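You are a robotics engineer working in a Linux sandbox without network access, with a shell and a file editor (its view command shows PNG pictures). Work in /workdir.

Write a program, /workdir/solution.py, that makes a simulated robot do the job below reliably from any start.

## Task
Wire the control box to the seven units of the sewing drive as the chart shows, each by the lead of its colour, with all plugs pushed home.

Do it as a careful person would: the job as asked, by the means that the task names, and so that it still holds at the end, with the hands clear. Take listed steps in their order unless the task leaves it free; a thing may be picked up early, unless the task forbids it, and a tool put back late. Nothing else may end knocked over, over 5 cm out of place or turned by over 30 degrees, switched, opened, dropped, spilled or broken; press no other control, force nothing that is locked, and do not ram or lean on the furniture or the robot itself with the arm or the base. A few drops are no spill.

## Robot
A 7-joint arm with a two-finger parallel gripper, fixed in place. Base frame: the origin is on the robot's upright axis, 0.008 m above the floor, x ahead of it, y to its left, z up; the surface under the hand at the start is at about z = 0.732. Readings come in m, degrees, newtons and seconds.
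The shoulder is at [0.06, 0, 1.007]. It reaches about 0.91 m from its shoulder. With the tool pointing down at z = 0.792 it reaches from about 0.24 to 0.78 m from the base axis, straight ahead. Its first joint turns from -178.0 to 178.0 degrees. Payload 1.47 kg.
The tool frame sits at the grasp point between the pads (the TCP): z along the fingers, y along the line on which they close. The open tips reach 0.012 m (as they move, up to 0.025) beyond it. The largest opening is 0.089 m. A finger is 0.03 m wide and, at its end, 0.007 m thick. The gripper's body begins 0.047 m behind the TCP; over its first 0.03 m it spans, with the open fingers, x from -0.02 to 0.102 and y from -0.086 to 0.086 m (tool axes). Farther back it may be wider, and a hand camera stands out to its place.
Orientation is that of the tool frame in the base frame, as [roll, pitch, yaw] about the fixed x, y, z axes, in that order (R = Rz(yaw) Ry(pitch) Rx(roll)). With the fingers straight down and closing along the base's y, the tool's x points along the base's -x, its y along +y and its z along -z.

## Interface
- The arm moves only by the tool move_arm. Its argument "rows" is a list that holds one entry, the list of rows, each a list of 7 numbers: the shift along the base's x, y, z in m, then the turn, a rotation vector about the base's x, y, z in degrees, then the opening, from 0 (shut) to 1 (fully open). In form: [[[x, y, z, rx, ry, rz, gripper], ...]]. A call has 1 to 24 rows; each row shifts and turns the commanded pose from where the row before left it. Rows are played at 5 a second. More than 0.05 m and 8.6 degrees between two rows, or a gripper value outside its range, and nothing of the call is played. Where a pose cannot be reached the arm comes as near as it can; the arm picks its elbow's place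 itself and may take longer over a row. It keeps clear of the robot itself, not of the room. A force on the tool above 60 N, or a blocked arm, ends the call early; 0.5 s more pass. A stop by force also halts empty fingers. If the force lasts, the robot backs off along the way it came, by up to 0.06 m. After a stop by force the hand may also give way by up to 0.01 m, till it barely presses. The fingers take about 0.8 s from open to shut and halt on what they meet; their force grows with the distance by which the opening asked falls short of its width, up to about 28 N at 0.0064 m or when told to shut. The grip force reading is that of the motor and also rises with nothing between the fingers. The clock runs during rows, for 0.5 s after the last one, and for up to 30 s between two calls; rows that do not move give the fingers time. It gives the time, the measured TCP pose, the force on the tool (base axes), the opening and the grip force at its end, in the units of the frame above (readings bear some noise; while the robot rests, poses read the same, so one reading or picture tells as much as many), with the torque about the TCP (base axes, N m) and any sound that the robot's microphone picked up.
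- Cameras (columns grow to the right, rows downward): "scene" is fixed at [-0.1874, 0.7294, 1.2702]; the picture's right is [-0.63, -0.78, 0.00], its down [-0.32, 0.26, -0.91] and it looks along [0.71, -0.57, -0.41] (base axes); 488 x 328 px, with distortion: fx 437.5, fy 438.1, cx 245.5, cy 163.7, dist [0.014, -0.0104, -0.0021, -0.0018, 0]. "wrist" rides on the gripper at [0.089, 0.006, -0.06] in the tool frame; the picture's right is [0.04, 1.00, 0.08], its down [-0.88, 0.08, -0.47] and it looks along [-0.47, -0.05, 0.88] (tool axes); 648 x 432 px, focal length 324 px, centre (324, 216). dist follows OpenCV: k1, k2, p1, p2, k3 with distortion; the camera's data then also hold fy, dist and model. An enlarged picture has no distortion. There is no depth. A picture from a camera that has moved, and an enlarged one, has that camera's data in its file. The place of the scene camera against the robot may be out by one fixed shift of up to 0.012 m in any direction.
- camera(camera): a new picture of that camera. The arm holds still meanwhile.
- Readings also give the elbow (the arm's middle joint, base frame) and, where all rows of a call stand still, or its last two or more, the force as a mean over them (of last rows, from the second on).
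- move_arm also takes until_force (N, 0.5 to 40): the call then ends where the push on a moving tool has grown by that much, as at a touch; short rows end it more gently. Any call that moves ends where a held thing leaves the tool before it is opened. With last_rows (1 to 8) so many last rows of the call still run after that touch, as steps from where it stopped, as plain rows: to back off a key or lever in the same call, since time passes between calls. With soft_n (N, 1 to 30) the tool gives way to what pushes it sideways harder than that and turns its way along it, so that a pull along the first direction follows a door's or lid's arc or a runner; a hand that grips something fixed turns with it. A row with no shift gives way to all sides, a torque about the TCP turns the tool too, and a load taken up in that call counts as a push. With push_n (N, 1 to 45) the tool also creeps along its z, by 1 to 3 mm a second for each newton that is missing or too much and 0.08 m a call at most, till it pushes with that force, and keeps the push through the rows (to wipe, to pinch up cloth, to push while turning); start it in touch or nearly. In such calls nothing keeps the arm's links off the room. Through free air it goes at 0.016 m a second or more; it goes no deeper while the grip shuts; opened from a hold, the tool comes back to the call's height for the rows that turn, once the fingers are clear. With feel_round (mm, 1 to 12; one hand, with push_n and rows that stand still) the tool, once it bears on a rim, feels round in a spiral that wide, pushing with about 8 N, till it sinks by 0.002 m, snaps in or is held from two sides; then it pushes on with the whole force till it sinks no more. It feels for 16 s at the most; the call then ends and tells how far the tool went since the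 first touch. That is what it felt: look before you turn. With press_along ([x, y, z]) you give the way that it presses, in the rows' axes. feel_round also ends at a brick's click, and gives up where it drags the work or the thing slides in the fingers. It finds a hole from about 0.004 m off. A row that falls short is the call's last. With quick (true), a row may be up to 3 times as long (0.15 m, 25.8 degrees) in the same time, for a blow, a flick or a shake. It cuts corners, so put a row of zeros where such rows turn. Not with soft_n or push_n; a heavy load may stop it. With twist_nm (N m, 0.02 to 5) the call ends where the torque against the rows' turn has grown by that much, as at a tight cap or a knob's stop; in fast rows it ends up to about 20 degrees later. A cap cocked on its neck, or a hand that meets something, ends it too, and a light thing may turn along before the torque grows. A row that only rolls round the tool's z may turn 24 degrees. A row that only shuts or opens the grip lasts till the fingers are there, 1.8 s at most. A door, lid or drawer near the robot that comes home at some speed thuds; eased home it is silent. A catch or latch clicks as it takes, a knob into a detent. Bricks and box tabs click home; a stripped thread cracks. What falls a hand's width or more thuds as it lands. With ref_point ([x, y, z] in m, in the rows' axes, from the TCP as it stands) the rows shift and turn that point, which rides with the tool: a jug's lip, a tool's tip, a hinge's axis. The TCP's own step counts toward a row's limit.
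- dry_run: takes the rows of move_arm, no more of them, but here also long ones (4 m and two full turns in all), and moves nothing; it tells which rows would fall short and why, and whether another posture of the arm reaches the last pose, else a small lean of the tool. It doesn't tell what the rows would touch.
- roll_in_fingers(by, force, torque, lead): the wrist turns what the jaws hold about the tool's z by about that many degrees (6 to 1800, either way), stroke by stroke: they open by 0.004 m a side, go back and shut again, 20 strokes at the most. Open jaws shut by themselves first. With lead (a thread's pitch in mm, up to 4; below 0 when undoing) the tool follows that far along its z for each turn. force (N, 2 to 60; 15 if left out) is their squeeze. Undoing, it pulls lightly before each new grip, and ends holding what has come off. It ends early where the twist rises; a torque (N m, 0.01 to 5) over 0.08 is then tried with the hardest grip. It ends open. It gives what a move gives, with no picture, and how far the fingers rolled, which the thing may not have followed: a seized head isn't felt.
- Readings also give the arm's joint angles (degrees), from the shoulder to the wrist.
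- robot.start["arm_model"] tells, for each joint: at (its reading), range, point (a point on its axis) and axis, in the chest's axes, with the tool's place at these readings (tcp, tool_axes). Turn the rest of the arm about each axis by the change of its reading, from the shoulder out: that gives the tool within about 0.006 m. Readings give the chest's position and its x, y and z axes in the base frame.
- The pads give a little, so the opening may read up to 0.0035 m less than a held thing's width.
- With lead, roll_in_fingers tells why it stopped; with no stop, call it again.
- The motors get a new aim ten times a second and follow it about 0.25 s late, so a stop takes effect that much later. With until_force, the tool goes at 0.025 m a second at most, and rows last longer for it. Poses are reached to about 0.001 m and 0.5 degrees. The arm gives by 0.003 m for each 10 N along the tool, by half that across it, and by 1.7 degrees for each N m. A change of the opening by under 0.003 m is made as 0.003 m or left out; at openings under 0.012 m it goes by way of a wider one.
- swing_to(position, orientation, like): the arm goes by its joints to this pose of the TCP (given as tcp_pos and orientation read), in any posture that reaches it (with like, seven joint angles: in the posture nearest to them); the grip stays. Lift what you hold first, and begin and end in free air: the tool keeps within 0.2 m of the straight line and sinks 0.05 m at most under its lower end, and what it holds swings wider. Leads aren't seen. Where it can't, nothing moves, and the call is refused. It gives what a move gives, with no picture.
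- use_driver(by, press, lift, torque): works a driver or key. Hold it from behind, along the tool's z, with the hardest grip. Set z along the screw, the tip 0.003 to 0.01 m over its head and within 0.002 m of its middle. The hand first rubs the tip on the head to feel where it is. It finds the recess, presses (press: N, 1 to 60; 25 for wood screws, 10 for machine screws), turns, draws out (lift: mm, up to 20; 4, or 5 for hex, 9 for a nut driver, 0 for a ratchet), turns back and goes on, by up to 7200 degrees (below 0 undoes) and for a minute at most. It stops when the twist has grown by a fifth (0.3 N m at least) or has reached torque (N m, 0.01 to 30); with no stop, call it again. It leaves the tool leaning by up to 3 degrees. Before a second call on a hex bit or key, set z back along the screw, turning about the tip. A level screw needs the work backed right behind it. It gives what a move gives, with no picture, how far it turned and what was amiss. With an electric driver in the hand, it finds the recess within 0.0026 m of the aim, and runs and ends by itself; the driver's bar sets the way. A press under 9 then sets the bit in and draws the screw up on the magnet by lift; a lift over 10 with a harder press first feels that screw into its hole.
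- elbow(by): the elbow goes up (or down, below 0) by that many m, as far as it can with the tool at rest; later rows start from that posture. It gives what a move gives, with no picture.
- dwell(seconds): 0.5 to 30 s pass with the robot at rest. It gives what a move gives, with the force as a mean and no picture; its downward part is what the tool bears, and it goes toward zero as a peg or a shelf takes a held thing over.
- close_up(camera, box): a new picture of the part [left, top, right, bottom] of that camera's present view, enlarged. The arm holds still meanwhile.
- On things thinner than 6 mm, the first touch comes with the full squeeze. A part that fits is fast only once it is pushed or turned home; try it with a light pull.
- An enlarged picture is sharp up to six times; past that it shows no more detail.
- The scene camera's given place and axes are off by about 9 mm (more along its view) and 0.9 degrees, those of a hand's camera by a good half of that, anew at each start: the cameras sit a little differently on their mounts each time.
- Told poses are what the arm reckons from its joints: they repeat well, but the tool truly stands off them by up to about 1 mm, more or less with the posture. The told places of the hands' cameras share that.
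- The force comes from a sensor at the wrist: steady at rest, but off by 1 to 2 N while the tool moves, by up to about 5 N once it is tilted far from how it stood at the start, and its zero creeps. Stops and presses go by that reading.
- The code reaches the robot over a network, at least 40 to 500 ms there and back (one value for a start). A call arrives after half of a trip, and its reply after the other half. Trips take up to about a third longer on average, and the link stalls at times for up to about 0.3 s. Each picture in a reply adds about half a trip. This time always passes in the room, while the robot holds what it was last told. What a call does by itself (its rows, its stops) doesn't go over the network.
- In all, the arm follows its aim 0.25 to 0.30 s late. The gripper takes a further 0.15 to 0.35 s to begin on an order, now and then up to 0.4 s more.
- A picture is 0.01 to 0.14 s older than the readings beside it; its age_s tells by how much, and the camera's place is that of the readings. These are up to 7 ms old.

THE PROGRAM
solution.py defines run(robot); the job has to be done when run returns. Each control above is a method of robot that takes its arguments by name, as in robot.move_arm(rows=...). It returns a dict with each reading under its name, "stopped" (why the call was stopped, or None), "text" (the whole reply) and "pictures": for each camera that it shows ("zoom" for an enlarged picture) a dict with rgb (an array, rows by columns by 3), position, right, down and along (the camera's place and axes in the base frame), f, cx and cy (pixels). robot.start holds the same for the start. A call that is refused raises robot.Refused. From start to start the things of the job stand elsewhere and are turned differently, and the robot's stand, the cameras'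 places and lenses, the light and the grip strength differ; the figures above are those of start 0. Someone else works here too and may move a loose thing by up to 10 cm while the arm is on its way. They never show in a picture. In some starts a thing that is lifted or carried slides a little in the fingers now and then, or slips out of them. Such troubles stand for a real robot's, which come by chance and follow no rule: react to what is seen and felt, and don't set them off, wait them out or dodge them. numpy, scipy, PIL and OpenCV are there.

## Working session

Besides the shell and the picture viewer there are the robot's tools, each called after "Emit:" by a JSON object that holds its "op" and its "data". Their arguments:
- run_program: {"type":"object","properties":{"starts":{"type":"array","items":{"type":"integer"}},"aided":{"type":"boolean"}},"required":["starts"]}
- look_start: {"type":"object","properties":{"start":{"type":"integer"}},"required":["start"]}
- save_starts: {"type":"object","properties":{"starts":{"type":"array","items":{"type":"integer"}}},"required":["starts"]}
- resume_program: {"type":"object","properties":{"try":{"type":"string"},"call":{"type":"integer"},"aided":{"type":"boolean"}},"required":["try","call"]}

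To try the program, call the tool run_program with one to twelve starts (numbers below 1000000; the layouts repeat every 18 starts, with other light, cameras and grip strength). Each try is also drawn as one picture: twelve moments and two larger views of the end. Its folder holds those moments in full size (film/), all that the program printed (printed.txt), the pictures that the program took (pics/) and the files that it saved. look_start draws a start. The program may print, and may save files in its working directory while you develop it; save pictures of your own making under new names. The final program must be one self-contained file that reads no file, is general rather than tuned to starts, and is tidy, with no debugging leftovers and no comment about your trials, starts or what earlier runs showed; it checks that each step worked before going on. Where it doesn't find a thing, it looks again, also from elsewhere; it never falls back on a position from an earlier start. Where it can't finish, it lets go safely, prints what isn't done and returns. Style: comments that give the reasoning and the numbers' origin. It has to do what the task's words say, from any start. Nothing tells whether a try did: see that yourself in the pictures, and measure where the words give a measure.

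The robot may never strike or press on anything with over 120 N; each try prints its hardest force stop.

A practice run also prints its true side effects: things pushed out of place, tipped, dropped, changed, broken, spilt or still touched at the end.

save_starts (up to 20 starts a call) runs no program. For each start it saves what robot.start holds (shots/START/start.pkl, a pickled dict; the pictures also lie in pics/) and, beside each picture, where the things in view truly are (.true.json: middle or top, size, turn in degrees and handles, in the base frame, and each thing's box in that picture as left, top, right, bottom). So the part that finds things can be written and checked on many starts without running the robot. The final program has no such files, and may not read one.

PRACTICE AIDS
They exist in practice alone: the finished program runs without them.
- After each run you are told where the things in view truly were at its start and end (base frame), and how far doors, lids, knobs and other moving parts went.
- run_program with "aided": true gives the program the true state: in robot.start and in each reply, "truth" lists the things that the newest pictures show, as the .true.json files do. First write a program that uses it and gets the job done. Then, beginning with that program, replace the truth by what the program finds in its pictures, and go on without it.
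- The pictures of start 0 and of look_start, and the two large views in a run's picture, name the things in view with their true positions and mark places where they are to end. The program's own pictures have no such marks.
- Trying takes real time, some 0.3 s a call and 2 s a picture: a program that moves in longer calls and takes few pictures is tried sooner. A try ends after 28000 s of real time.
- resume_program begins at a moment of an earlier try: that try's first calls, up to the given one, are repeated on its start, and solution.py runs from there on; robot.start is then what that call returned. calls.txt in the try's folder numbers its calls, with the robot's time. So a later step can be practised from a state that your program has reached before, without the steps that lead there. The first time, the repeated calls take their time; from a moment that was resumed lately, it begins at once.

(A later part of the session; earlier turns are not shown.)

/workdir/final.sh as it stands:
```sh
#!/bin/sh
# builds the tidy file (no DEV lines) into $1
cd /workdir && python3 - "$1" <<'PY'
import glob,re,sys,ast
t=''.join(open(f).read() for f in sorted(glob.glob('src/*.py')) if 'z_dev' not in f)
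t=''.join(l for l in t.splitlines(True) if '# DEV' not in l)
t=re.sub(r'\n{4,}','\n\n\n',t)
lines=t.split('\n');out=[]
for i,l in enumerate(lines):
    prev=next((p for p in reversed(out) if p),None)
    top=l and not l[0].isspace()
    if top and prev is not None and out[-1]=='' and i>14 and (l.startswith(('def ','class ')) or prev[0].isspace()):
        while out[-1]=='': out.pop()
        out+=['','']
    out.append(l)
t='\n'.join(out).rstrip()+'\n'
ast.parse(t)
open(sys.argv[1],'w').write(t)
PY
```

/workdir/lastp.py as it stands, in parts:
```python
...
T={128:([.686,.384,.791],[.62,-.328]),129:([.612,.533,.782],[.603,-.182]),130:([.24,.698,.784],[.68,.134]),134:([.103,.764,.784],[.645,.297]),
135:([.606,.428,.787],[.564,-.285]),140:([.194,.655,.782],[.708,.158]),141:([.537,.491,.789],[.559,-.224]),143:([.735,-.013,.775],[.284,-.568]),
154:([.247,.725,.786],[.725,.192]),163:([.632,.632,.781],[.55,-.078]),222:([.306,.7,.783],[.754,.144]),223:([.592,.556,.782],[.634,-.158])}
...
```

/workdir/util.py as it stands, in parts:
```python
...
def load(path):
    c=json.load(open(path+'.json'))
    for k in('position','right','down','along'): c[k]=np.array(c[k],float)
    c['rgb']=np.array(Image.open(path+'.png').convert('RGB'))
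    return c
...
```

```bash
cd /workdir && ./final.sh solution.py && python3 -m py_compile solution.py && grep -n "DEV\|log(\"\|dump(\|open(\|truth" solution.py; awk 'length>130' solution.py | wc -l; wc -l solution.py; python3 -m pyflakes solution.py 2>&1 | head; cp -r src src_v15; cp solution.py final_v15.py; diff final_v14.py final_v15.py
```

```text
0
2049 solution.py
python3.13: No module named pyflakes
1517c1517
<         self.bench = self.hand = self.palette = self.layout = self.scenes = None
---
>         self.bench = self.hand = self.palette = self.close_palette = self.layout = self.scenes = None
1521,1522c1521,1522
<     def overview(self):
<         """Pictures from straight above that cover the bench, taken from the end that the hand is nearer to."""
---
>     def sweep(self):
>         """Aim the camera straight down at places that cover the bench, from the end that the hand is nearer to. Yields each."""
1527d1526
<         views = []
1529,1531c1528,1533
<             self.arm.aim_camera(self.bench.at(way * left, 0.16, 0), 0.37, 0, 2)
<             views.append(self.arm.look())
<         return views
---
>             target = self.bench.at(way * left, 0.16, 0)
>             self.arm.aim_camera(target, 0.37, 0, 2)
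>             yield target
> 
>     def overview(self):
>         return [self.arm.look() for _ in self.sweep()]
1611c1613
<             scene = Scene(self.arm.look(middle, zoom), self.bench, self.palette)
---
>             scene = Scene(self.arm.look(middle, zoom), self.bench, self.close_palette)
1713a1716,1729
>     def spill(self, plug, point, shifts):
>         """How much too near the edge the other plug of a wholly loose lead may get, if this point of the lead is shifted.
> 
>         A plug close by is carried along. One farther off is shoved by the cord the way that it points.
>         """
>         if len(self.loose[plug.colour]) < 2:
>             return 0.0
>         other = max(self.loose[plug.colour], key=lambda p: np.linalg.norm(p.middle - plug.middle))
>         rest, outward = other.middle - point, -self.bench.inward
>         carried = np.clip(2 - np.linalg.norm(rest) / 0.2, 0, 1) * (shifts @ outward)
>         shoved = np.maximum(0, shifts @ unit(rest)) * max(0, other.ahead @ outward)
>         moved = np.maximum(carried, shoved)
>         return np.clip(self.bench.locate(other.middle)[1] + moved + 0.04 - self.bench.depth, 0, moved)
> 
1768c1784
<         merit -= 0.06 * np.hypot(ahead, aside) + 0.1 * np.maximum(0, -ahead)
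---
>         merit -= 0.06 * np.hypot(ahead, aside) + 0.1 * np.maximum(0, -ahead) + self.spill(plug, plug.middle, shifts)
1811c1827
<         merit -= (0.05 if socket.mate.filled else 0.2) * np.maximum(0, shove)
---
>         merit -= (0.05 if socket.mate.filled else 0.2) * np.maximum(0, shove) + self.spill(plug, chain[0], shifts)
1982c1998
<         views = self.overview()
---
>         views, enlarged = zip(*[(self.arm.look(), self.arm.look(target)) for target in self.sweep()])
1984c2000,2001
<         self.palette = Palette(self.bench, views)
---
>         # Enlarged pictures have a colour cast of their own, which can be enough to turn red into orange.
>         self.palette, self.close_palette = Palette(self.bench, views), Palette(self.bench, enlarged)
```

Emit:
{"op": "run_program", "data": {"starts": [257,205,153,209,159,196,161,165,180,208,228,258]}}

```text
start 257: the program ran to its end; ended at 2174 s after 1113 calls; force stops 0; side effects: none; picture: runs/064_start257/film.png
truly, at the start (base frame, m): blue lead middle [0.429, 0.231, 0.739]; blue plug middle [0.526, 0.462, 0.741], turned -30.0 degrees; blue plug middle [0.395, -0.019, 0.741], turned 176.0 degrees; green lead middle [0.526, 0.122, 0.739]; green plug middle [0.513, 0.365, 0.741], turned 10.0 degrees; green plug middle [0.557, -0.127, 0.741], turned -176.0 degrees; yellow lead middle [0.374, 0.284, 0.738]; yellow plug middle [0.384, 0.542, 0.741], turned -3.0 degrees; yellow plug middle [0.36, 0.027, 0.741], turned 177.0 degrees; red lead middle [0.548, 0.006, 0.738]; red plug middle [0.59, 0.254, 0.741], turned -10.0 degrees; red plug middle [0.544, -0.243, 0.741], turned -160.0 degrees; white lead middle [0.3, 0.053, 0.738]; white plug middle [0.292, 0.303, 0.741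], turned -9.0 degrees; white plug middle [0.334, -0.197, 0.741], turned -164.0 degrees; orange lead middle [0.475, 0.262, 0.738]
truly, at the end (base frame, m): blue lead middle [0.48, 0.376, 0.754]; blue plug middle [0.606, 0.511, 0.777], turned -94.0 degrees; blue plug middle [0.59, 0.238, 0.777], turned -94.0 degrees; green lead middle [0.493, 0.219, 0.756]; green plug middle [0.595, 0.321, 0.777], turned 89.0 degrees; green plug middle [0.588, 0.204, 0.778], turned -91.0 degrees; yellow lead middle [0.47, 0.299, 0.756]; yellow plug middle [0.6, 0.406, 0.777], turned -93.0 degrees; yellow plug middle [0.586, 0.17, 0.777], turned -93.0 degrees; red lead middle [0.511, 0.06, 0.765]; red plug middle [0.582, 0.137, 0.777], turned -94.0 degrees; red plug middle [0.566, -0.127, 0.778], turned -97.0 degrees; white lead middle [0.464, -0.037, 0.754]; white plug middle [0.58, 0.102, 0.777], turned -93.0 degrees; white plug middle [0.562, -0.203, 0.778], turned -94.0 degrees; orange lead middle [0.486, 0.073, 0.754]

start 205: the program ran to its end; ended at 1516 s after 792 calls; force stops 0; side effects: none; picture: runs/064_start205/film.png
truly, at the start (base frame, m): blue lead middle [0.496, 0.202, 0.741]; blue plug middle [0.499, 0.453, 0.745], turned -14.0 degrees; blue plug middle [0.491, -0.049, 0.744], turned -168.0 degrees; green lead middle [0.581, 0.18, 0.741]; green plug middle [0.538, 0.435, 0.744], turned 9.0 degrees; green plug middle [0.62, -0.075, 0.744], turned -171.0 degrees; yellow lead middle [0.393, 0.24, 0.741]; yellow plug middle [0.358, 0.476, 0.744], turned -24.0 degrees; yellow plug middle [0.404, -0.005, 0.744], turned 159.0 degrees; red lead middle [0.535, 0.078, 0.741]; red plug middle [0.565, 0.331, 0.745], turned 3.0 degrees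; red plug middle [0.498, -0.175, 0.744], turned 172.0 degrees; white lead middle [0.301, 0.069, 0.732]; white plug middle [0.347, 0.277, 0.746], turned -72.0 degrees; white plug middle [0.379, -0.165, 0.744], turned -159.0 degrees; orange lead middle [0.516, 0.31, 0.742]
truly, at the end (base frame, m): blue lead middle [0.483, 0.42, 0.757]; blue plug middle [0.591, 0.556, 0.782], turned -87.0 degrees; blue plug middle [0.608, 0.286, 0.782], turned -87.0 degrees; green lead middle [0.569, 0.246, 0.759]; green plug middle [0.604, 0.366, 0.782], turned -86.0 degrees; green plug middle [0.611, 0.251, 0.782], turned -87.0 degrees; yellow lead middle [0.483, 0.324, 0.758]; yellow plug middle [0.598, 0.451, 0.782], turned -87.0 degrees; yellow plug middle [0.613, 0.217, 0.782], turned -87.0 degrees; red lead middle [0.505, 0.046, 0.756]; red plug middle [0.613, 0.182, 0.782], turned -86.0 degrees; red plug middle [0.629, -0.083, 0.782], turned -86.0 degrees; white lead middle [0.515, -0.022, 0.761]; white plug middle [0.615, 0.147, 0.782], turned -86.0 degrees; white plug middle [0.634, -0.158, 0.782], turned -87.0 degrees; orange lead middle [0.495, 0.075, 0.757]

start 153: the program ran to its end; ended at 1290 s after 811 calls; force stops 0; side effects: none; picture: runs/064_start153/film.png
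truly, at the start (base frame, m): blue lead middle [0.427, 0.115, 0.746]; blue plug middle [0.408, 0.36, 0.749], turned 15.0 degrees; blue plug middle [0.423, -0.131, 0.749], turned -154.0 degrees; green lead middle [0.486, -0.016, 0.748]; green plug middle [0.561, 0.216, 0.749], turned -46.0 degrees; green plug middle [0.456, -0.269, 0.749], turned 168.0 degrees; yellow lead middle [0.373, 0.174, 0.746]; yellow plug middle [0.387, 0.432, 0.749], turned -4.0 degrees; yellow plug middle [0.384, -0.083, 0.749], turned -169.0 degrees; red lead middle [0.51, 0.082, 0.746]; red plug middle [0.511, 0.334, 0.749], turned -10.0 degrees; red plug middle [0.564, -0.157, 0.749], turned 174.0 degrees; white lead middle [0.338, 0.097, 0.746]; white plug middle [0.327, 0.353, 0.749], turned 2.0 degrees; white plug middle [0.348, -0.159, 0.749], turned -175.0 degrees; orange lead middle [0.478, 0.146, 0.746]
truly, at the end (base frame, m): blue lead middle [0.486, 0.314, 0.762]; blue plug middle [0.606, 0.428, 0.787], turned -92.0 degrees; blue plug middle [0.591, 0.159, 0.787], turned -93.0 degrees; green lead middle [0.475, 0.138, 0.761]; green plug middle [0.596, 0.238, 0.787], turned -93.0 degrees; green plug middle [0.589, 0.124, 0.787], turned -93.0 degrees; yellow lead middle [0.47, 0.216, 0.763]; yellow plug middle [0.601, 0.323, 0.787], turned -93.0 degrees; yellow plug middle [0.587, 0.089, 0.787], turned -93.0 degrees; red lead middle [0.48, -0.055, 0.758]; red plug middle [0.583, 0.054, 0.787], turned -94.0 degrees; red plug middle [0.568, -0.21, 0.787], turned -94.0 degrees; white lead middle [0.462, -0.128, 0.764]; white plug middle [0.581, 0.019, 0.787], turned -93.0 degrees; white plug middle [0.564, -0.285, 0.787], turned -93.0 degrees; orange lead middle [0.468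, -0.027, 0.762]

start 209: the program ran to its end; ended at 1847 s after 975 calls; force stops 0; side effects: none; picture: runs/064_start209/film.png
truly, at the start (base frame, m): blue lead middle [0.208, 0.506, 0.754]; blue plug middle [0.032, 0.655, 0.755], turned 17.0 degrees; blue plug middle [0.437, 0.425, 0.755], turned -125.0 degrees; green lead middle [0.313, 0.438, 0.754]; green plug middle [0.111, 0.593, 0.755], turned 44.0 degrees; green plug middle [0.478, 0.266, 0.755], turned 177.0 degrees; yellow lead middle [0.12, 0.357, 0.753]; yellow plug middle [-0.08, 0.47, 0.755], turned 96.0 degrees; yellow plug middle [0.285, 0.178, 0.755], turned -108.0 degrees; red lead middle [0.306, 0.431, 0.754]; red plug middle [0.17, 0.637, 0.755], turned 67.0 degrees; red plug middle [0.449, 0.224, 0.755], turned -157.0 degrees; white lead middle [0.245, 0.256, 0.752]; white plug middle [0.036, 0.402, 0.755], turned 55.0 degrees; white plug middle [0.452, 0.107, 0.755], turned -125.0 degrees; orange lead middle [0.229, 0.481, 0.753]
truly, at the end (base frame, m): blue lead middle [0.089, 0.592, 0.768]; blue plug middle [0.026, 0.772, 0.791], turned -40.0 degrees; blue plug middle [0.235, 0.594, 0.791], turned -40.0 degrees; green lead middle [0.208, 0.49, 0.772]; green plug middle [0.17, 0.65, 0.791], turned -41.0 degrees; green plug middle [0.26, 0.573, 0.791], turned -40.0 degrees; yellow lead middle [0.109, 0.57, 0.769]; yellow plug middle [0.106, 0.705, 0.791], turned 140.0 degrees; yellow plug middle [0.286, 0.551, 0.791], turned 140.0 degrees; red lead middle [0.335, 0.361, 0.765]; red plug middle [0.31, 0.528, 0.791], turned -40.0 degrees; red plug middle [0.512, 0.356, 0.791], turned -40.0 degrees; white lead middle [0.38, 0.323, 0.772]; white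 plug middle [0.335, 0.506, 0.791], turned -41.0 degrees; white plug middle [0.569, 0.308, 0.791], turned -41.0 degrees; orange lead middle [0.301, 0.379, 0.769]

start 159: the program ran to its end; ended at 1518 s after 858 calls; force stops 0; side effects: none; picture: runs/064_start159/film.png
truly, at the start (base frame, m): blue lead middle [0.38, 0.238, 0.749]; blue plug middle [0.365, 0.495, 0.752], turned 3.0 degrees; blue plug middle [0.39, -0.018, 0.752], turned -177.0 degrees; green lead middle [0.449, 0.135, 0.749]; green plug middle [0.399, 0.387, 0.752], turned 11.0 degrees; green plug middle [0.497, -0.118, 0.752], turned -168.0 degrees; yellow lead middle [0.321, 0.156, 0.75]; yellow plug middle [0.32, 0.41, 0.752], turned -9.0 degrees; yellow plug middle [0.32, -0.098, 0.752], turned 170.0 degrees; red lead middle [0.432, 0.079, 0.75]; red plug middle [0.463, 0.333, 0.752], turned -5.0 degrees; red plug middle [0.399, -0.174, 0.752], turned 172.0 degrees; white lead middle [0.334, 0.068, 0.751]; white plug middle [0.35, 0.321, 0.752], turned 6.0 degrees; white plug middle [0.28, -0.18, 0.752], turned 161.0 degrees; orange lead middle [0.53, 0.213, 0.749]
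truly, at the end (base frame, m): blue lead middle [0.423, 0.348, 0.767]; blue plug middle [0.537, 0.491, 0.789], turned -88.0 degrees; blue plug middle [0.546, 0.217, 0.789], turned -88.0 degrees; green lead middle [0.425, 0.224, 0.76]; green plug middle [0.543, 0.301, 0.789], turned -88.0 degrees; green plug middle [0.547, 0.183, 0.789], turned -88.0 degrees; yellow lead middle [0.432, 0.288, 0.765]; yellow plug middle [0.541, 0.386, 0.789], turned -87.0 degrees; yellow plug middle [0.548, 0.15, 0.789], turned -89.0 degrees; red lead middle [0.434, -0.016, 0.766]; red plug middle [0.547, 0.116, 0.788], turned 95.0 degrees; red plug middle [0.556, -0.149, 0.789], turned -74.0 degrees; white lead middle [0.445, -0.07, 0.768]; white plug middle [0.549, 0.082, 0.788], turned -87.0 degrees; white plug middle [0.559, -0.224, 0.788], turned -88.0 degrees; orange lead middle [0.437, 0.034, 0.765]

start 196: the program ran to its end; ended at 1214 s after 703 calls; force stops 0; side effects: none; picture: runs/064_start196/film.png
truly, at the start (base frame, m): blue lead middle [0.515, 0.163, 0.752]; blue plug middle [0.557, 0.417, 0.755], turned -9.0 degrees; blue plug middle [0.46, -0.088, 0.755], turned 166.0 degrees; green lead middle [0.545, -0.027, 0.752]; green plug middle [0.585, 0.225, 0.755], turned -14.0 degrees; green plug middle [0.579, -0.265, 0.755], turned -140.0 degrees; yellow lead middle [0.506, 0.147, 0.754]; yellow plug middle [0.598, 0.385, 0.755], turned -7.0 degrees; yellow plug middle [0.397, -0.083, 0.755], turned 143.0 degrees; red lead middle [0.548, -0.085, 0.754]; red plug middle [0.552, 0.157, 0.755], turned -11.0 degrees; red plug middle [0.45, -0.296, 0.755], turned 136.0 degrees; white lead middle [0.368, -0.141, 0.752]; white plug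 middle [0.392, 0.099, 0.755], turned -26.0 degrees; white plug middle [0.425, -0.384, 0.755], turned -175.0 degrees; orange lead middle [0.601, 0.095, 0.752]
truly, at the end (base frame, m): blue lead middle [0.562, 0.248, 0.768]; blue plug middle [0.692, 0.372, 0.792], turned -95.0 degrees; blue plug middle [0.668, 0.101, 0.792], turned -95.0 degrees; green lead middle [0.565, 0.076, 0.77]; green plug middle [0.675, 0.183, 0.792], turned -95.0 degrees; green plug middle [0.665, 0.066, 0.792], turned -95.0 degrees; yellow lead middle [0.553, 0.173, 0.769]; yellow plug middle [0.683, 0.267, 0.792], turned -95.0 degrees; yellow plug middle [0.662, 0.033, 0.792], turned -95.0 degrees; red lead middle [0.542, -0.095, 0.768]; red plug middle [0.657, -0.001, 0.792], turned -96.0 degrees; red plug middle [0.634, -0.265, 0.792], turned -95.0 degrees; white lead middle [0.531, -0.18, 0.769]; white plug middle [0.654, -0.035, 0.792], turned -95.0 degrees; white plug middle [0.627, -0.34, 0.792], turned -95.0 degrees; orange lead middle [0.539, -0.079, 0.766]

start 161: the program ran to its end; ended at 1667 s after 942 calls; force stops 0; side effects: none; picture: runs/064_start161/film.png
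truly, at the start (base frame, m): blue lead middle [0.393, -0.186, 0.735]; blue plug middle [0.57, 0.0, 0.738], turned -45.0 degrees; blue plug middle [0.203, -0.359, 0.738], turned 126.0 degrees; green lead middle [0.431, -0.289, 0.736]; green plug middle [0.623, -0.147, 0.738], turned -67.0 degrees; green plug middle [0.321, -0.504, 0.738], turned 125.0 degrees; yellow lead middle [0.338, -0.153, 0.735]; yellow plug middle [0.497, 0.049, 0.738], turned -38.0 degrees; yellow plug middle [0.151, -0.327, 0.738], turned 131.0 degrees; red lead middle [0.301, -0.329, 0.735]; red plug middle [0.467, -0.134, 0.738], turned -41.0 degrees; red plug middle [0.133, -0.523, 0.738], turned 139.0 degrees; white lead middle [0.259, -0.198, 0.736]; white plug middle [0.392, 0.015, 0.738], turned -34.0 degrees; white plug middle [0.098, -0.392, 0.738], turned 123.0 degrees; orange lead middle [0.512, -0.165, 0.735]
truly, at the end (base frame, m): blue lead middle [0.558, -0.043, 0.752]; blue plug middle [0.735, -0.013, 0.775], turned -129.0 degrees; blue plug middle [0.564, -0.224, 0.775], turned -129.0 degrees; green lead middle [0.463, -0.177, 0.751]; green plug middle [0.616, -0.161, 0.775], turned -129.0 degrees; green plug middle [0.543, -0.251, 0.775], turned -129.0 degrees; yellow lead middle [0.499, -0.107, 0.752]; yellow plug middle [0.669, -0.095, 0.775], turned -129.0 degrees; yellow plug middle [0.521, -0.278, 0.775], turned -129.0 degrees; red lead middle [0.322, -0.334, 0.751]; red plug middle [0.498, -0.304, 0.775], turned -129.0 degrees; red plug middle [0.331, -0.51, 0.775], turned -129.0 degrees; white lead middle [0.301, -0.378, 0.756]; white plug middle [0.476, -0.331, 0.775], turned -129.0 degrees; white plug middle [0.284, -0.568, 0.775], turned -129.0 degrees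; orange lead middle [0.357, -0.301, 0.75]

start 165: the program ran to its end; ended at 1585 s after 865 calls; force stops 0; side effects: none; picture: runs/064_start165/film.png
truly, at the start (base frame, m): blue lead middle [0.423, 0.167, 0.742]; blue plug middle [0.416, 0.413, 0.745], turned -28.0 degrees; blue plug middle [0.412, -0.082, 0.745], turned 168.0 degrees; green lead middle [0.589, 0.022, 0.742]; green plug middle [0.595, 0.28, 0.745], turned -2.0 degrees; green plug middle [0.581, -0.236, 0.745], turned 178.0 degrees; yellow lead middle [0.387, 0.229, 0.742]; yellow plug middle [0.391, 0.471, 0.745], turned -33.0 degrees; yellow plug middle [0.375, -0.022, 0.745], turned 173.0 degrees; red lead middle [0.548, 0.132, 0.742]; red plug middle [0.598, 0.355, 0.745], turned -48.0 degrees; red plug middle [0.578, -0.116, 0.745], turned 179.0 degrees; white lead middle [0.347, 0.108, 0.742]; white plug middle [0.347, 0.355, 0.745], turned 22.0 degrees; white plug middle [0.337, -0.142, 0.745], turned -167.0 degrees; orange lead middle [0.523, 0.322, 0.742]
truly, at the end (base frame, m): blue lead middle [0.491, 0.396, 0.759]; blue plug middle [0.612, 0.533, 0.782], turned -90.0 degrees; blue plug middle [0.609, 0.262, 0.782], turned -91.0 degrees; green lead middle [0.501, 0.239, 0.76]; green plug middle [0.61, 0.343, 0.782], turned -91.0 degrees; green plug middle [0.609, 0.227, 0.782], turned -90.0 degrees; yellow lead middle [0.485, 0.311, 0.76]; yellow plug middle [0.611, 0.428, 0.782], turned -91.0 degrees; yellow plug middle [0.609, 0.193, 0.782], turned -91.0 degrees; red lead middle [0.489, 0.034, 0.758]; red plug middle [0.606, 0.158, 0.782], turned -91.0 degrees; red plug middle [0.603, -0.107, 0.782], turned -91.0 degrees; white lead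 middle [0.493, -0.03, 0.761]; white plug middle [0.606, 0.123, 0.783], turned -90.0 degrees; white plug middle [0.603, -0.182, 0.782], turned -91.0 degrees; orange lead middle [0.49, 0.067, 0.759]

start 180: the program ran to its end; ended at 2282 s after 1316 calls; force stops 0; side effects: none; picture: runs/064_start180/film.png
truly, at the start (base frame, m): blue lead middle [0.546, 0.271, 0.735]; blue plug middle [0.524, 0.526, 0.738], turned 3.0 degrees; blue plug middle [0.569, 0.018, 0.738], turned -168.0 degrees; green lead middle [0.526, 0.038, 0.735]; green plug middle [0.551, 0.294, 0.738], turned -12.0 degrees; green plug middle [0.506, -0.219, 0.738], turned 175.0 degrees; yellow lead middle [0.34, 0.102, 0.735]; yellow plug middle [0.337, 0.345, 0.738], turned 15.0 degrees; yellow plug middle [0.325, -0.117, 0.738], turned -125.0 degrees; red lead middle [0.479, 0.099, 0.737]; red plug middle [0.439, 0.342, 0.738], turned 15.0 degrees; red plug middle [0.416, -0.134, 0.738], turned 140.0 degrees; white lead middle [0.376, 0.005, 0.735]; white plug middle [0.391, 0.26, 0.738], turned 3.0 degrees; white plug middle [0.361, -0.251, 0.738], turned 176.0 degrees; orange lead middle [0.476, 0.194, 0.735]
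truly, at the end (base frame, m): blue lead middle [0.497, 0.295, 0.75]; blue plug middle [0.564, 0.468, 0.776], turned -87.0 degrees; blue plug middle [0.576, 0.198, 0.776], turned -88.0 degrees; green lead middle [0.467, 0.177, 0.75]; green plug middle [0.573, 0.278, 0.776], turned -87.0 degrees; green plug middle [0.578, 0.163, 0.776], turned -87.0 degrees; yellow lead middle [0.45, 0.25, 0.752]; yellow plug middle [0.569, 0.363, 0.776], turned -88.0 degrees; yellow plug middle [0.579, 0.128, 0.776], turned -87.0 degrees; red lead middle [0.477, -0.025, 0.75]; red plug middle [0.579, 0.094, 0.776], turned 93.0 degrees; red plug middle [0.59, -0.171, 0.776], turned 92.0 degrees; white lead middle [0.476, -0.096, 0.755]; white plug middle [0.58, 0.059, 0.776], turned -88.0 degrees; white plug middle [0.594, -0.246, 0.776], turned -88.0 degrees; orange lead middle [0.479, -0.094, 0.751]

start 208: the program ran to its end; ended at 1787 s after 1005 calls; force stops 0; side effects: none; picture: runs/064_start208/film.png
truly, at the start (base frame, m): blue lead middle [0.324, 0.507, 0.747]; blue plug middle [0.125, 0.644, 0.747], turned 37.0 degrees; blue plug middle [0.495, 0.37, 0.747], turned -175.0 degrees; green lead middle [0.536, 0.362, 0.745]; green plug middle [0.383, 0.571, 0.747], turned 33.0 degrees; green plug middle [0.696, 0.16, 0.747], turned -141.0 degrees; yellow lead middle [0.269, 0.365, 0.744]; yellow plug middle [0.068, 0.525, 0.747], turned 45.0 degrees; yellow plug middle [0.434, 0.18, 0.747], turned -173.0 degrees; red lead middle [0.447, 0.363, 0.745]; red plug middle [0.302, 0.574, 0.747], turned 37.0 degrees; red plug middle [0.595, 0.154, 0.747], turned -144.0 degrees; white lead middle [0.347, 0.244, 0.744]; white plug middle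 [0.144, 0.384, 0.747], turned 49.0 degrees; white plug middle [0.507, 0.062, 0.747], turned -149.0 degrees; orange lead middle [0.474, 0.418, 0.745]
truly, at the end (base frame, m): blue lead middle [0.25, 0.542, 0.764]; blue plug middle [0.248, 0.725, 0.786], turned -48.0 degrees; blue plug middle [0.427, 0.525, 0.786], turned -48.0 degrees; green lead middle [0.319, 0.452, 0.758]; green plug middle [0.375, 0.584, 0.786], turned -47.0 degrees; green plug middle [0.451, 0.499, 0.786], turned -48.0 degrees; yellow lead middle [0.308, 0.472, 0.762]; yellow plug middle [0.318, 0.647, 0.786], turned -48.0 degrees; yellow plug middle [0.475, 0.473, 0.786], turned -49.0 degrees; red lead middle [0.501, 0.263, 0.765]; red plug middle [0.497, 0.445, 0.786], turned -48.0 degrees; red plug middle [0.675, 0.248, 0.786], turned -48.0 degrees; white lead middle [0.552, 0.224, 0.768]; white plug middle [0.521, 0.418, 0.786], turned -48.0 degrees; white plug middle [0.725, 0.192, 0.786], turned -49.0 degrees; orange lead middle [0.502, 0.25, 0.762]

start 228: the program ran to its end; ended at 1314 s after 793 calls; force stops 0; side effects: none; picture: runs/064_start228/film.png
truly, at the start (base frame, m): blue lead middle [0.198, 0.525, 0.74]; blue plug middle [0.022, 0.712, 0.743], turned 43.0 degrees; blue plug middle [0.371, 0.335, 0.743], turned -137.0 degrees; green lead middle [0.35, 0.557, 0.74]; green plug middle [0.191, 0.73, 0.743], turned 25.0 degrees; green plug middle [0.493, 0.365, 0.743], turned 170.0 degrees; yellow lead middle [0.187, 0.428, 0.74]; yellow plug middle [-0.01, 0.578, 0.743], turned 58.0 degrees; yellow plug middle [0.357, 0.256, 0.743], turned -95.0 degrees; red lead middle [0.281, 0.467, 0.742]; red plug middle [0.09, 0.588, 0.743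], turned 96.0 degrees; red plug middle [0.452, 0.291, 0.743], turned -124.0 degrees; white lead middle [0.241, 0.302, 0.74]; white plug middle [0.077, 0.492, 0.743], turned 27.0 degrees; white plug middle [0.395, 0.106, 0.743], turned -162.0 degrees; orange lead middle [0.293, 0.497, 0.74]
truly, at the end (base frame, m): blue lead middle [0.191, 0.622, 0.756]; blue plug middle [0.19, 0.803, 0.779], turned -49.0 degrees; blue plug middle [0.369, 0.594, 0.779], turned -50.0 degrees; green lead middle [0.316, 0.572, 0.756]; green plug middle [0.314, 0.659, 0.779], turned -50.0 degrees; green plug middle [0.391, 0.569, 0.779], turned -50.0 degrees; yellow lead middle [0.236, 0.559, 0.756]; yellow plug middle [0.259, 0.723, 0.779], turned -50.0 degrees; yellow plug middle [0.413, 0.543, 0.779], turned -50.0 degrees; red lead middle [0.43, 0.344, 0.754]; red plug middle [0.433, 0.517, 0.779], turned -50.0 degrees; red plug middle [0.605, 0.316, 0.779], turned -49.0 degrees; white lead middle [0.472, 0.303, 0.759]; white plug middle [0.455, 0.491, 0.779], turned -50.0 degrees; white plug middle [0.654, 0.259, 0.779], turned -50.0 degrees; orange lead middle [0.409, 0.36, 0.756]

start 258: the program ran to its end; ended at 1490 s after 906 calls; force stops 0; side effects: none; picture: runs/064_start258/film.png
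truly, at the start (base frame, m): blue lead middle [0.406, 0.381, 0.743]; blue plug middle [0.299, 0.61, 0.746], turned 24.0 degrees; blue plug middle [0.581, 0.212, 0.746], turned -107.0 degrees; green lead middle [0.487, 0.398, 0.743]; green plug middle [0.353, 0.601, 0.746], turned 13.0 degrees; green plug middle [0.624, 0.199, 0.746], turned -171.0 degrees; yellow lead middle [0.29, 0.377, 0.745]; yellow plug middle [0.131, 0.579, 0.746], turned 43.0 degrees; yellow plug middle [0.433, 0.164, 0.747], turned -152.0 degrees; red lead middle [0.399, 0.306, 0.744]; red plug middle [0.237, 0.486, 0.746], turned 4.0 degrees; red plug middle [0.613, 0.175, 0.746], turned -111.0 degrees; white lead middle [0.451, 0.19, 0.745]; white plug middle [0.237, 0.323, 0.746], turned 55.0 degrees; white plug middle [0.674, 0.087, 0.746], turned -96.0 degrees; orange lead middle [0.376, 0.41, 0.746]
truly, at the end (base frame, m): blue lead middle [0.333, 0.508, 0.758]; blue plug middle [0.305, 0.7, 0.783], turned -50.0 degrees; blue plug middle [0.478, 0.486, 0.783], turned -50.0 degrees; green lead middle [0.353, 0.436, 0.757]; green plug middle [0.425, 0.553, 0.782], turned -51.0 degrees; green plug middle [0.5, 0.461, 0.782], turned -51.0 degrees; yellow lead middle [0.371, 0.433, 0.763]; yellow plug middle [0.372, 0.619, 0.783], turned -50.0 degrees; yellow plug middle [0.521, 0.435, 0.783], turned -51.0 degrees; red lead middle [0.543, 0.222, 0.757]; red plug middle [0.54, 0.408, 0.782], turned -51.0 degrees; red plug middle [0.707, 0.201, 0.782], turned -50.0 degrees; white lead middle [0.577, 0.195, 0.759]; white plug middle [0.561, 0.382, 0.782], turned -51.0 degrees; white plug middle [0.754, 0.144, 0.782], turned -51.0 degrees; orange lead middle [0.555, 0.203, 0.761]
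```

```bash
cd /workdir; wc -c runs/064_*/printed.txt; cat lastp.py; cmp solution.py final_v15.py
```

```text
0 runs/064_start153/printed.txt
0 runs/064_start159/printed.txt
0 runs/064_start161/printed.txt
0 runs/064_start165/printed.txt
0 runs/064_start180/printed.txt
0 runs/064_start196/printed.txt
0 runs/064_start205/printed.txt
0 runs/064_start208/printed.txt
0 runs/064_start209/printed.txt
0 runs/064_start228/printed.txt
0 runs/064_start257/printed.txt
0 runs/064_start258/printed.txt
0 total
import sys,glob,os,cv2,json,numpy as np
# row of sockets from the true blue (MOTOR) and white (LAMP) plugs
T={128:([.686,.384,.791],[.62,-.328]),129:([.612,.533,.782],[.603,-.182]),130:([.24,.698,.784],[.68,.134]),134:([.103,.764,.784],[.645,.297]),
135:([.606,.428,.787],[.564,-.285]),140:([.194,.655,.782],[.708,.158]),141:([.537,.491,.789],[.559,-.224]),143:([.735,-.013,.775],[.284,-.568]),
154:([.247,.725,.786],[.725,.192]),163:([.632,.632,.781],[.55,-.078]),222:([.306,.7,.783],[.754,.144]),223:([.592,.556,.782],[.634,-.158])}
rows=[]
for s,(a,b) in T.items():
    d=f'runs/058_start{s}';a=np.array(a);u=np.array([*b,a[2]])-a;u/=np.linalg.norm(u);o=np.array([u[1],-u[0],0])
    L,O=np.meshgrid(np.arange(-.04,.83,.0005),np.arange(-.06,.06,.0005));P=a+L[...,None]*u+O[...,None]*o
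    fs=sorted(glob.glob(d+'/pics/*_wrist.png'),key=lambda f:int(os.path.basename(f).split('_')[0]))
    n=[int(os.path.basename(f).split('_')[0]) for f in fs];k=len(n)-1
    while n[k]-n[k-1]<8:k-=1
    best=np.full(L.shape,9.);out=np.zeros((*L.shape,3),np.uint8)
    for f in fs[k:k+3]:
        j=json.load(open(f[:-3]+'json'));A=np.stack([j[x] for x in('right','down','along')],1);c=np.array(j['position'])
        q=(P-c)@A;px=(np.array([j['cx'],j['cy']])+j['f']*q[...,:2]/q[...,2:]-.5).astype(np.float32)
        im=cv2.remap(cv2.imread(f),px[...,0],px[...,1],cv2.INTER_CUBIC)
        cost=np.linalg.norm(q[...,:2]/q[...,2:],axis=-1);cost=np.broadcast_to(cost[120],cost.shape)
        m=cost<best;out[m]=im[m];best[m]=cost[m]
    cv2.putText(out,str(s),(5,230),0,.9,(0,0,255),2);rows.append(out)
for k in range(3):cv2.imwrite(f'v/last{k}.png',np.vstack(rows[4*k:4*k+4]))
```

```bash
cd /workdir && python3 - <<'E'
import re
s=open('lastp.py').read()
a=s.index('T={');b=s.index('rows=[]')
s=s[:a]+'''T={257:([.606,.511,.777],[.562,-.203]),205:([.591,.556,.782],[.634,-.158]),153:([.606,.428,.787],[.564,-.285]),209:([.026,.772,.791],[.569,.308]),
159:([.537,.491,.789],[.559,-.224]),196:([.692,.372,.792],[.627,-.34]),161:([.735,-.013,.775],[.284,-.568]),165:([.612,.533,.782],[.603,-.182]),
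180:([.564,.468,.776],[.594,-.246]),208:([.248,.725,.786],[.725,.192]),228:([.19,.803,.779],[.654,.259]),258:([.305,.7,.783],[.754,.144])}
'''+s[b:].replace('058_','064_')
open('lastp.py','w').write(s)
E
python3 lastp.py
```

```text
(no output)
```

View /workdir/v/last0.png

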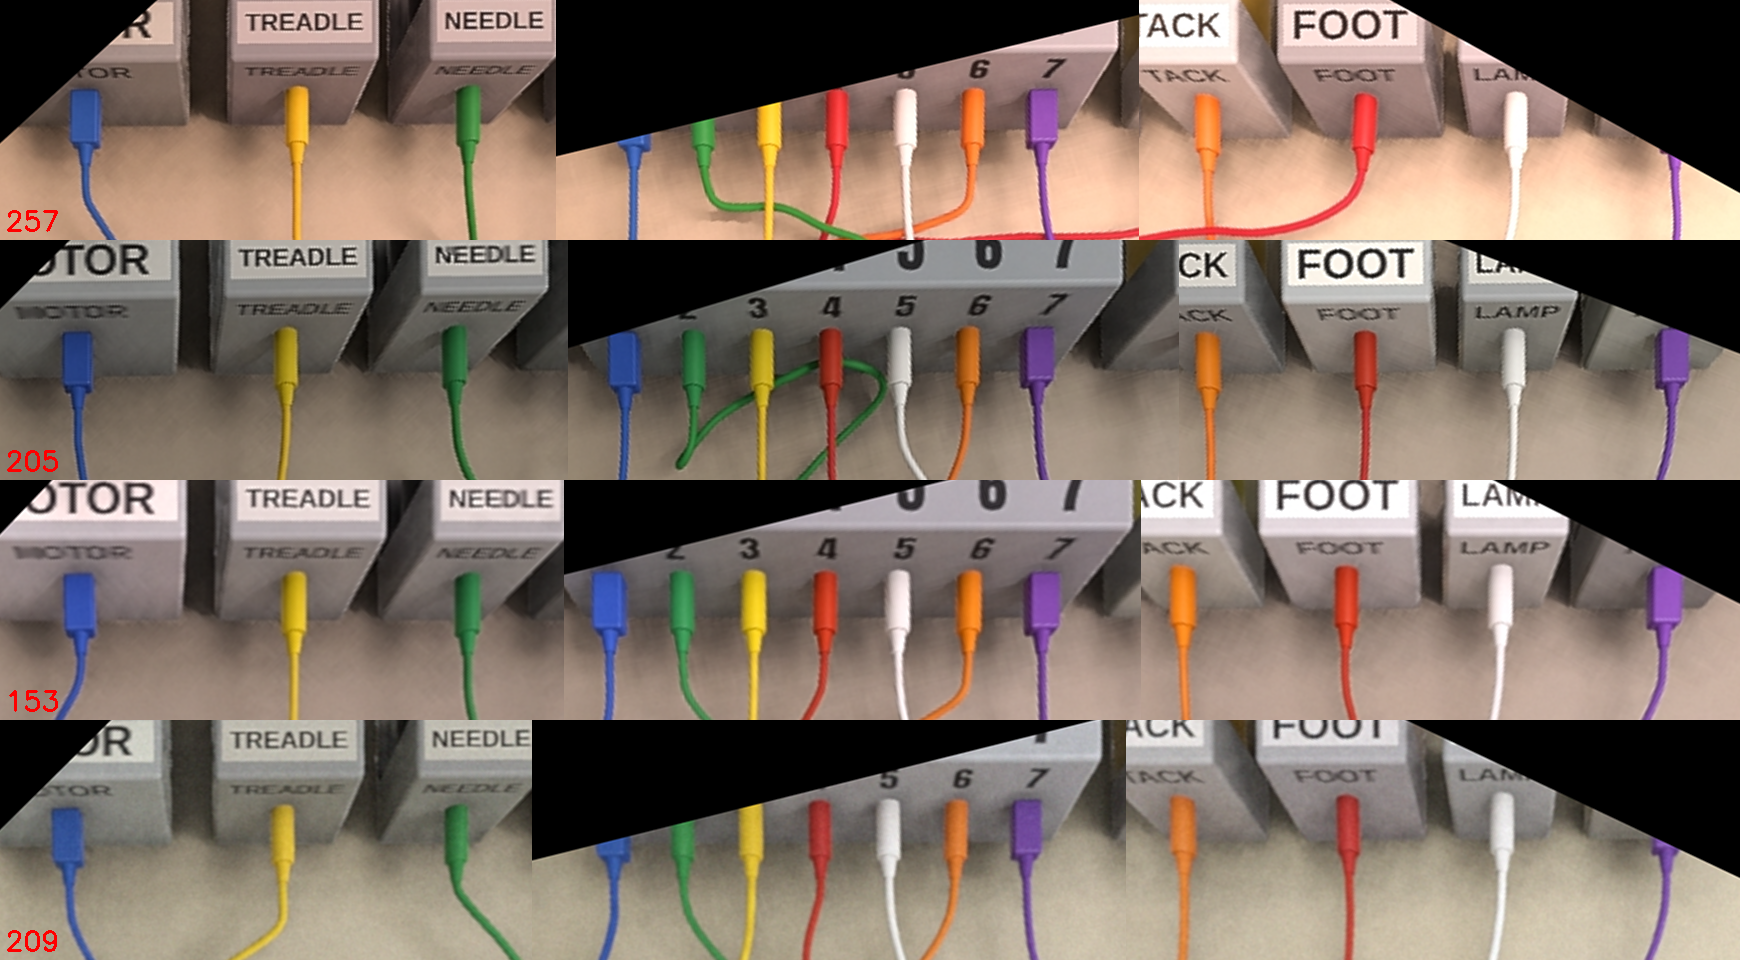

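View /workdir/v/last1.png

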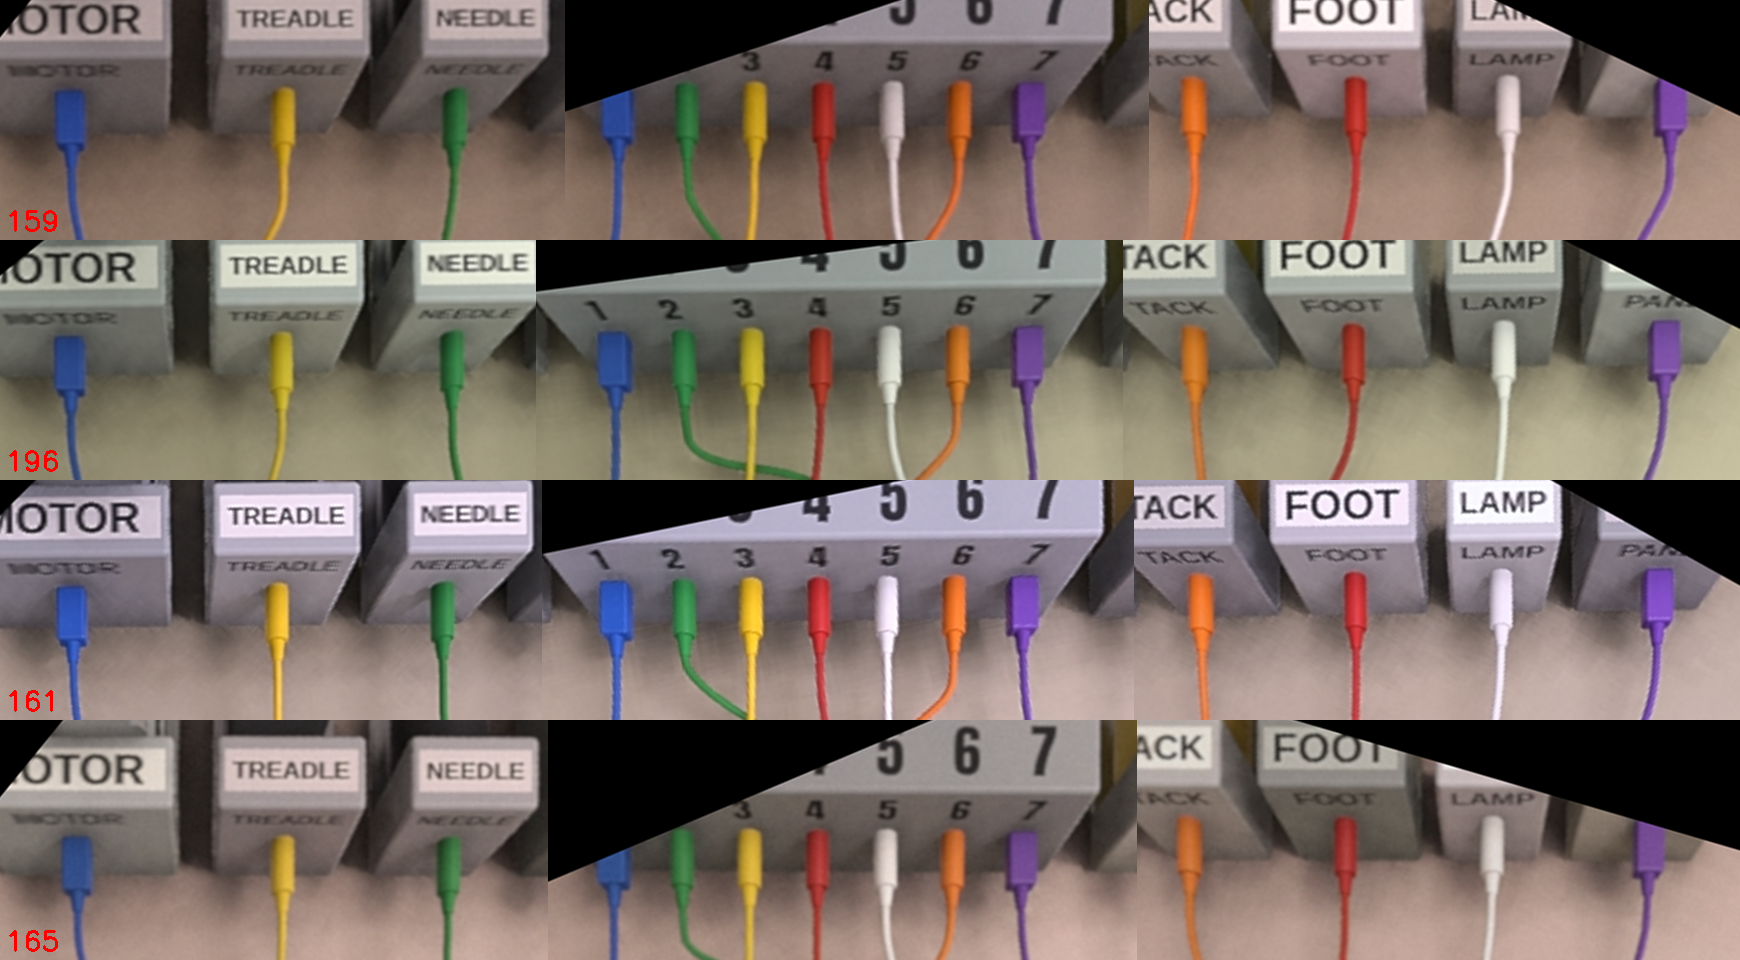

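View /workdir/v/last2.png

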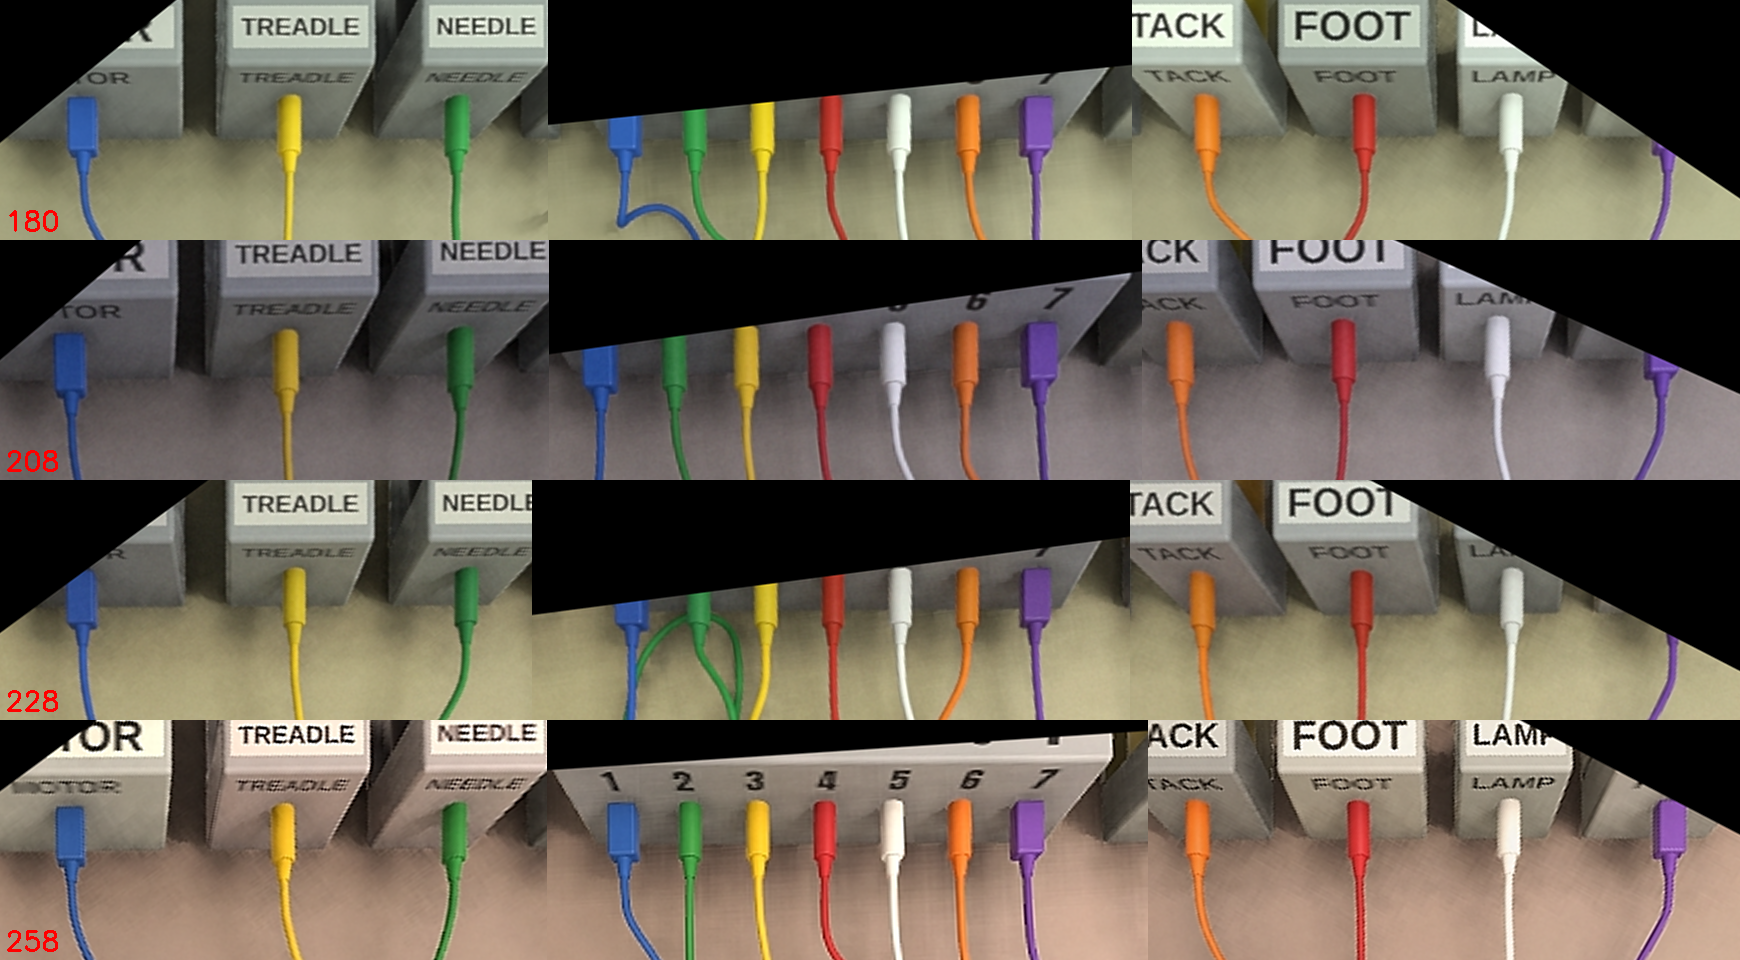

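```bash
cd /workdir && cat > t91.py <<'E'
exec(open('lastp.py').read().split('rows=[]')[0])
rows=[]
for s in (257,209,180,208,228,165):
    a,b=T[s];d=f'runs/064_start{s}';a=np.array(a);u=np.array([*b,a[2]])-a;u/=np.linalg.norm(u);o=np.array([u[1],-u[0],0])
    L,O=np.meshgrid(np.arange(.68,.83,.0004),np.arange(-.05,.05,.0004));P=a+L[...,None]*u+O[...,None]*o
    fs=sorted(glob.glob(d+'/pics/*_wrist.png'),key=lambda f:int(os.path.basename(f).split('_')[0]))
    f=fs[-1]
    j=json.load(open(f[:-3]+'json'));A=np.stack([j[x] for x in('right','down','along')],1);c=np.array(j['position'])
    q=(P-c)@A;px=(np.array([j['cx'],j['cy']])+j['f']*q[...,:2]/q[...,2:]-.5).astype(np.float32)
    im=cv2.remap(cv2.imread(f),px[...,0],px[...,1],cv2.INTER_CUBIC);cv2.putText(im,str(s),(5,240),0,.9,(0,0,255),2);rows.append(im)
cv2.imwrite('v/m.png',np.vstack([np.hstack(rows[:3]),np.hstack(rows[3:])]))
E
python3 t91.py; head -c 900 runs/064_start180/calls.txt; echo; for d in runs/064_*; do echo $d $(grep -ci "left the\|leaves\|slip\|thud" $d/calls.txt); done
```

```text
1 2.5 s move_arm
2 2.6 s camera
3 5.3 s move_arm
4 5.5 s camera
5 9.4 s move_arm
6 9.6 s camera
7 11.1 s move_arm
8 11.2 s close_up
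9 12.9 s move_arm
10 13.1 s close_up
11 15.3 s move_arm
12 15.5 s close_up
13 17.9 s move_arm
14 18.1 s close_up
15 19.7 s move_arm
16 19.9 s close_up
17 24.7 s move_arm
18 24.9 s close_up
19 28.1 s move_arm
20 29.9 s swing_to
21 30.8 s move_arm
22 31.0 s close_up
23 34.2 s move_arm
24 34.4 s close_up
25 38.6 s move_arm
26 38.8 s close_up
27 41.0 s move_arm
28 41.2 s close_up
29 42.9 s move_arm
30 43.0 s close_up
31 47.0 s move_arm
32 52.3 s move_arm
33 54.1 s move_arm
34 54.2 s camera
35 54.5 s close_up
36 57.1 s move_arm
37 57.3 s camera
38 57.5 s close_up
39 60.1 s move_arm
40 60.3 s camera
41 60.6 s close_up
42 65.5 s move_arm
43 66.7 s move_arm
44 68.2 s move_arm
45 69.5 s move_arm
46 78.0 s move_arm
47 78.1 s camera
48 81.6 s move_arm
49 81.8 s close_u
runs/064_start153 0
runs/064_start159 0
runs/064_start161 0
runs/064_start165 0
runs/064_start180 0
runs/064_start196 0
runs/064_start205 0
runs/064_start208 0
runs/064_start209 0
runs/064_start228 0
runs/064_start257 0
runs/064_start258 0
```

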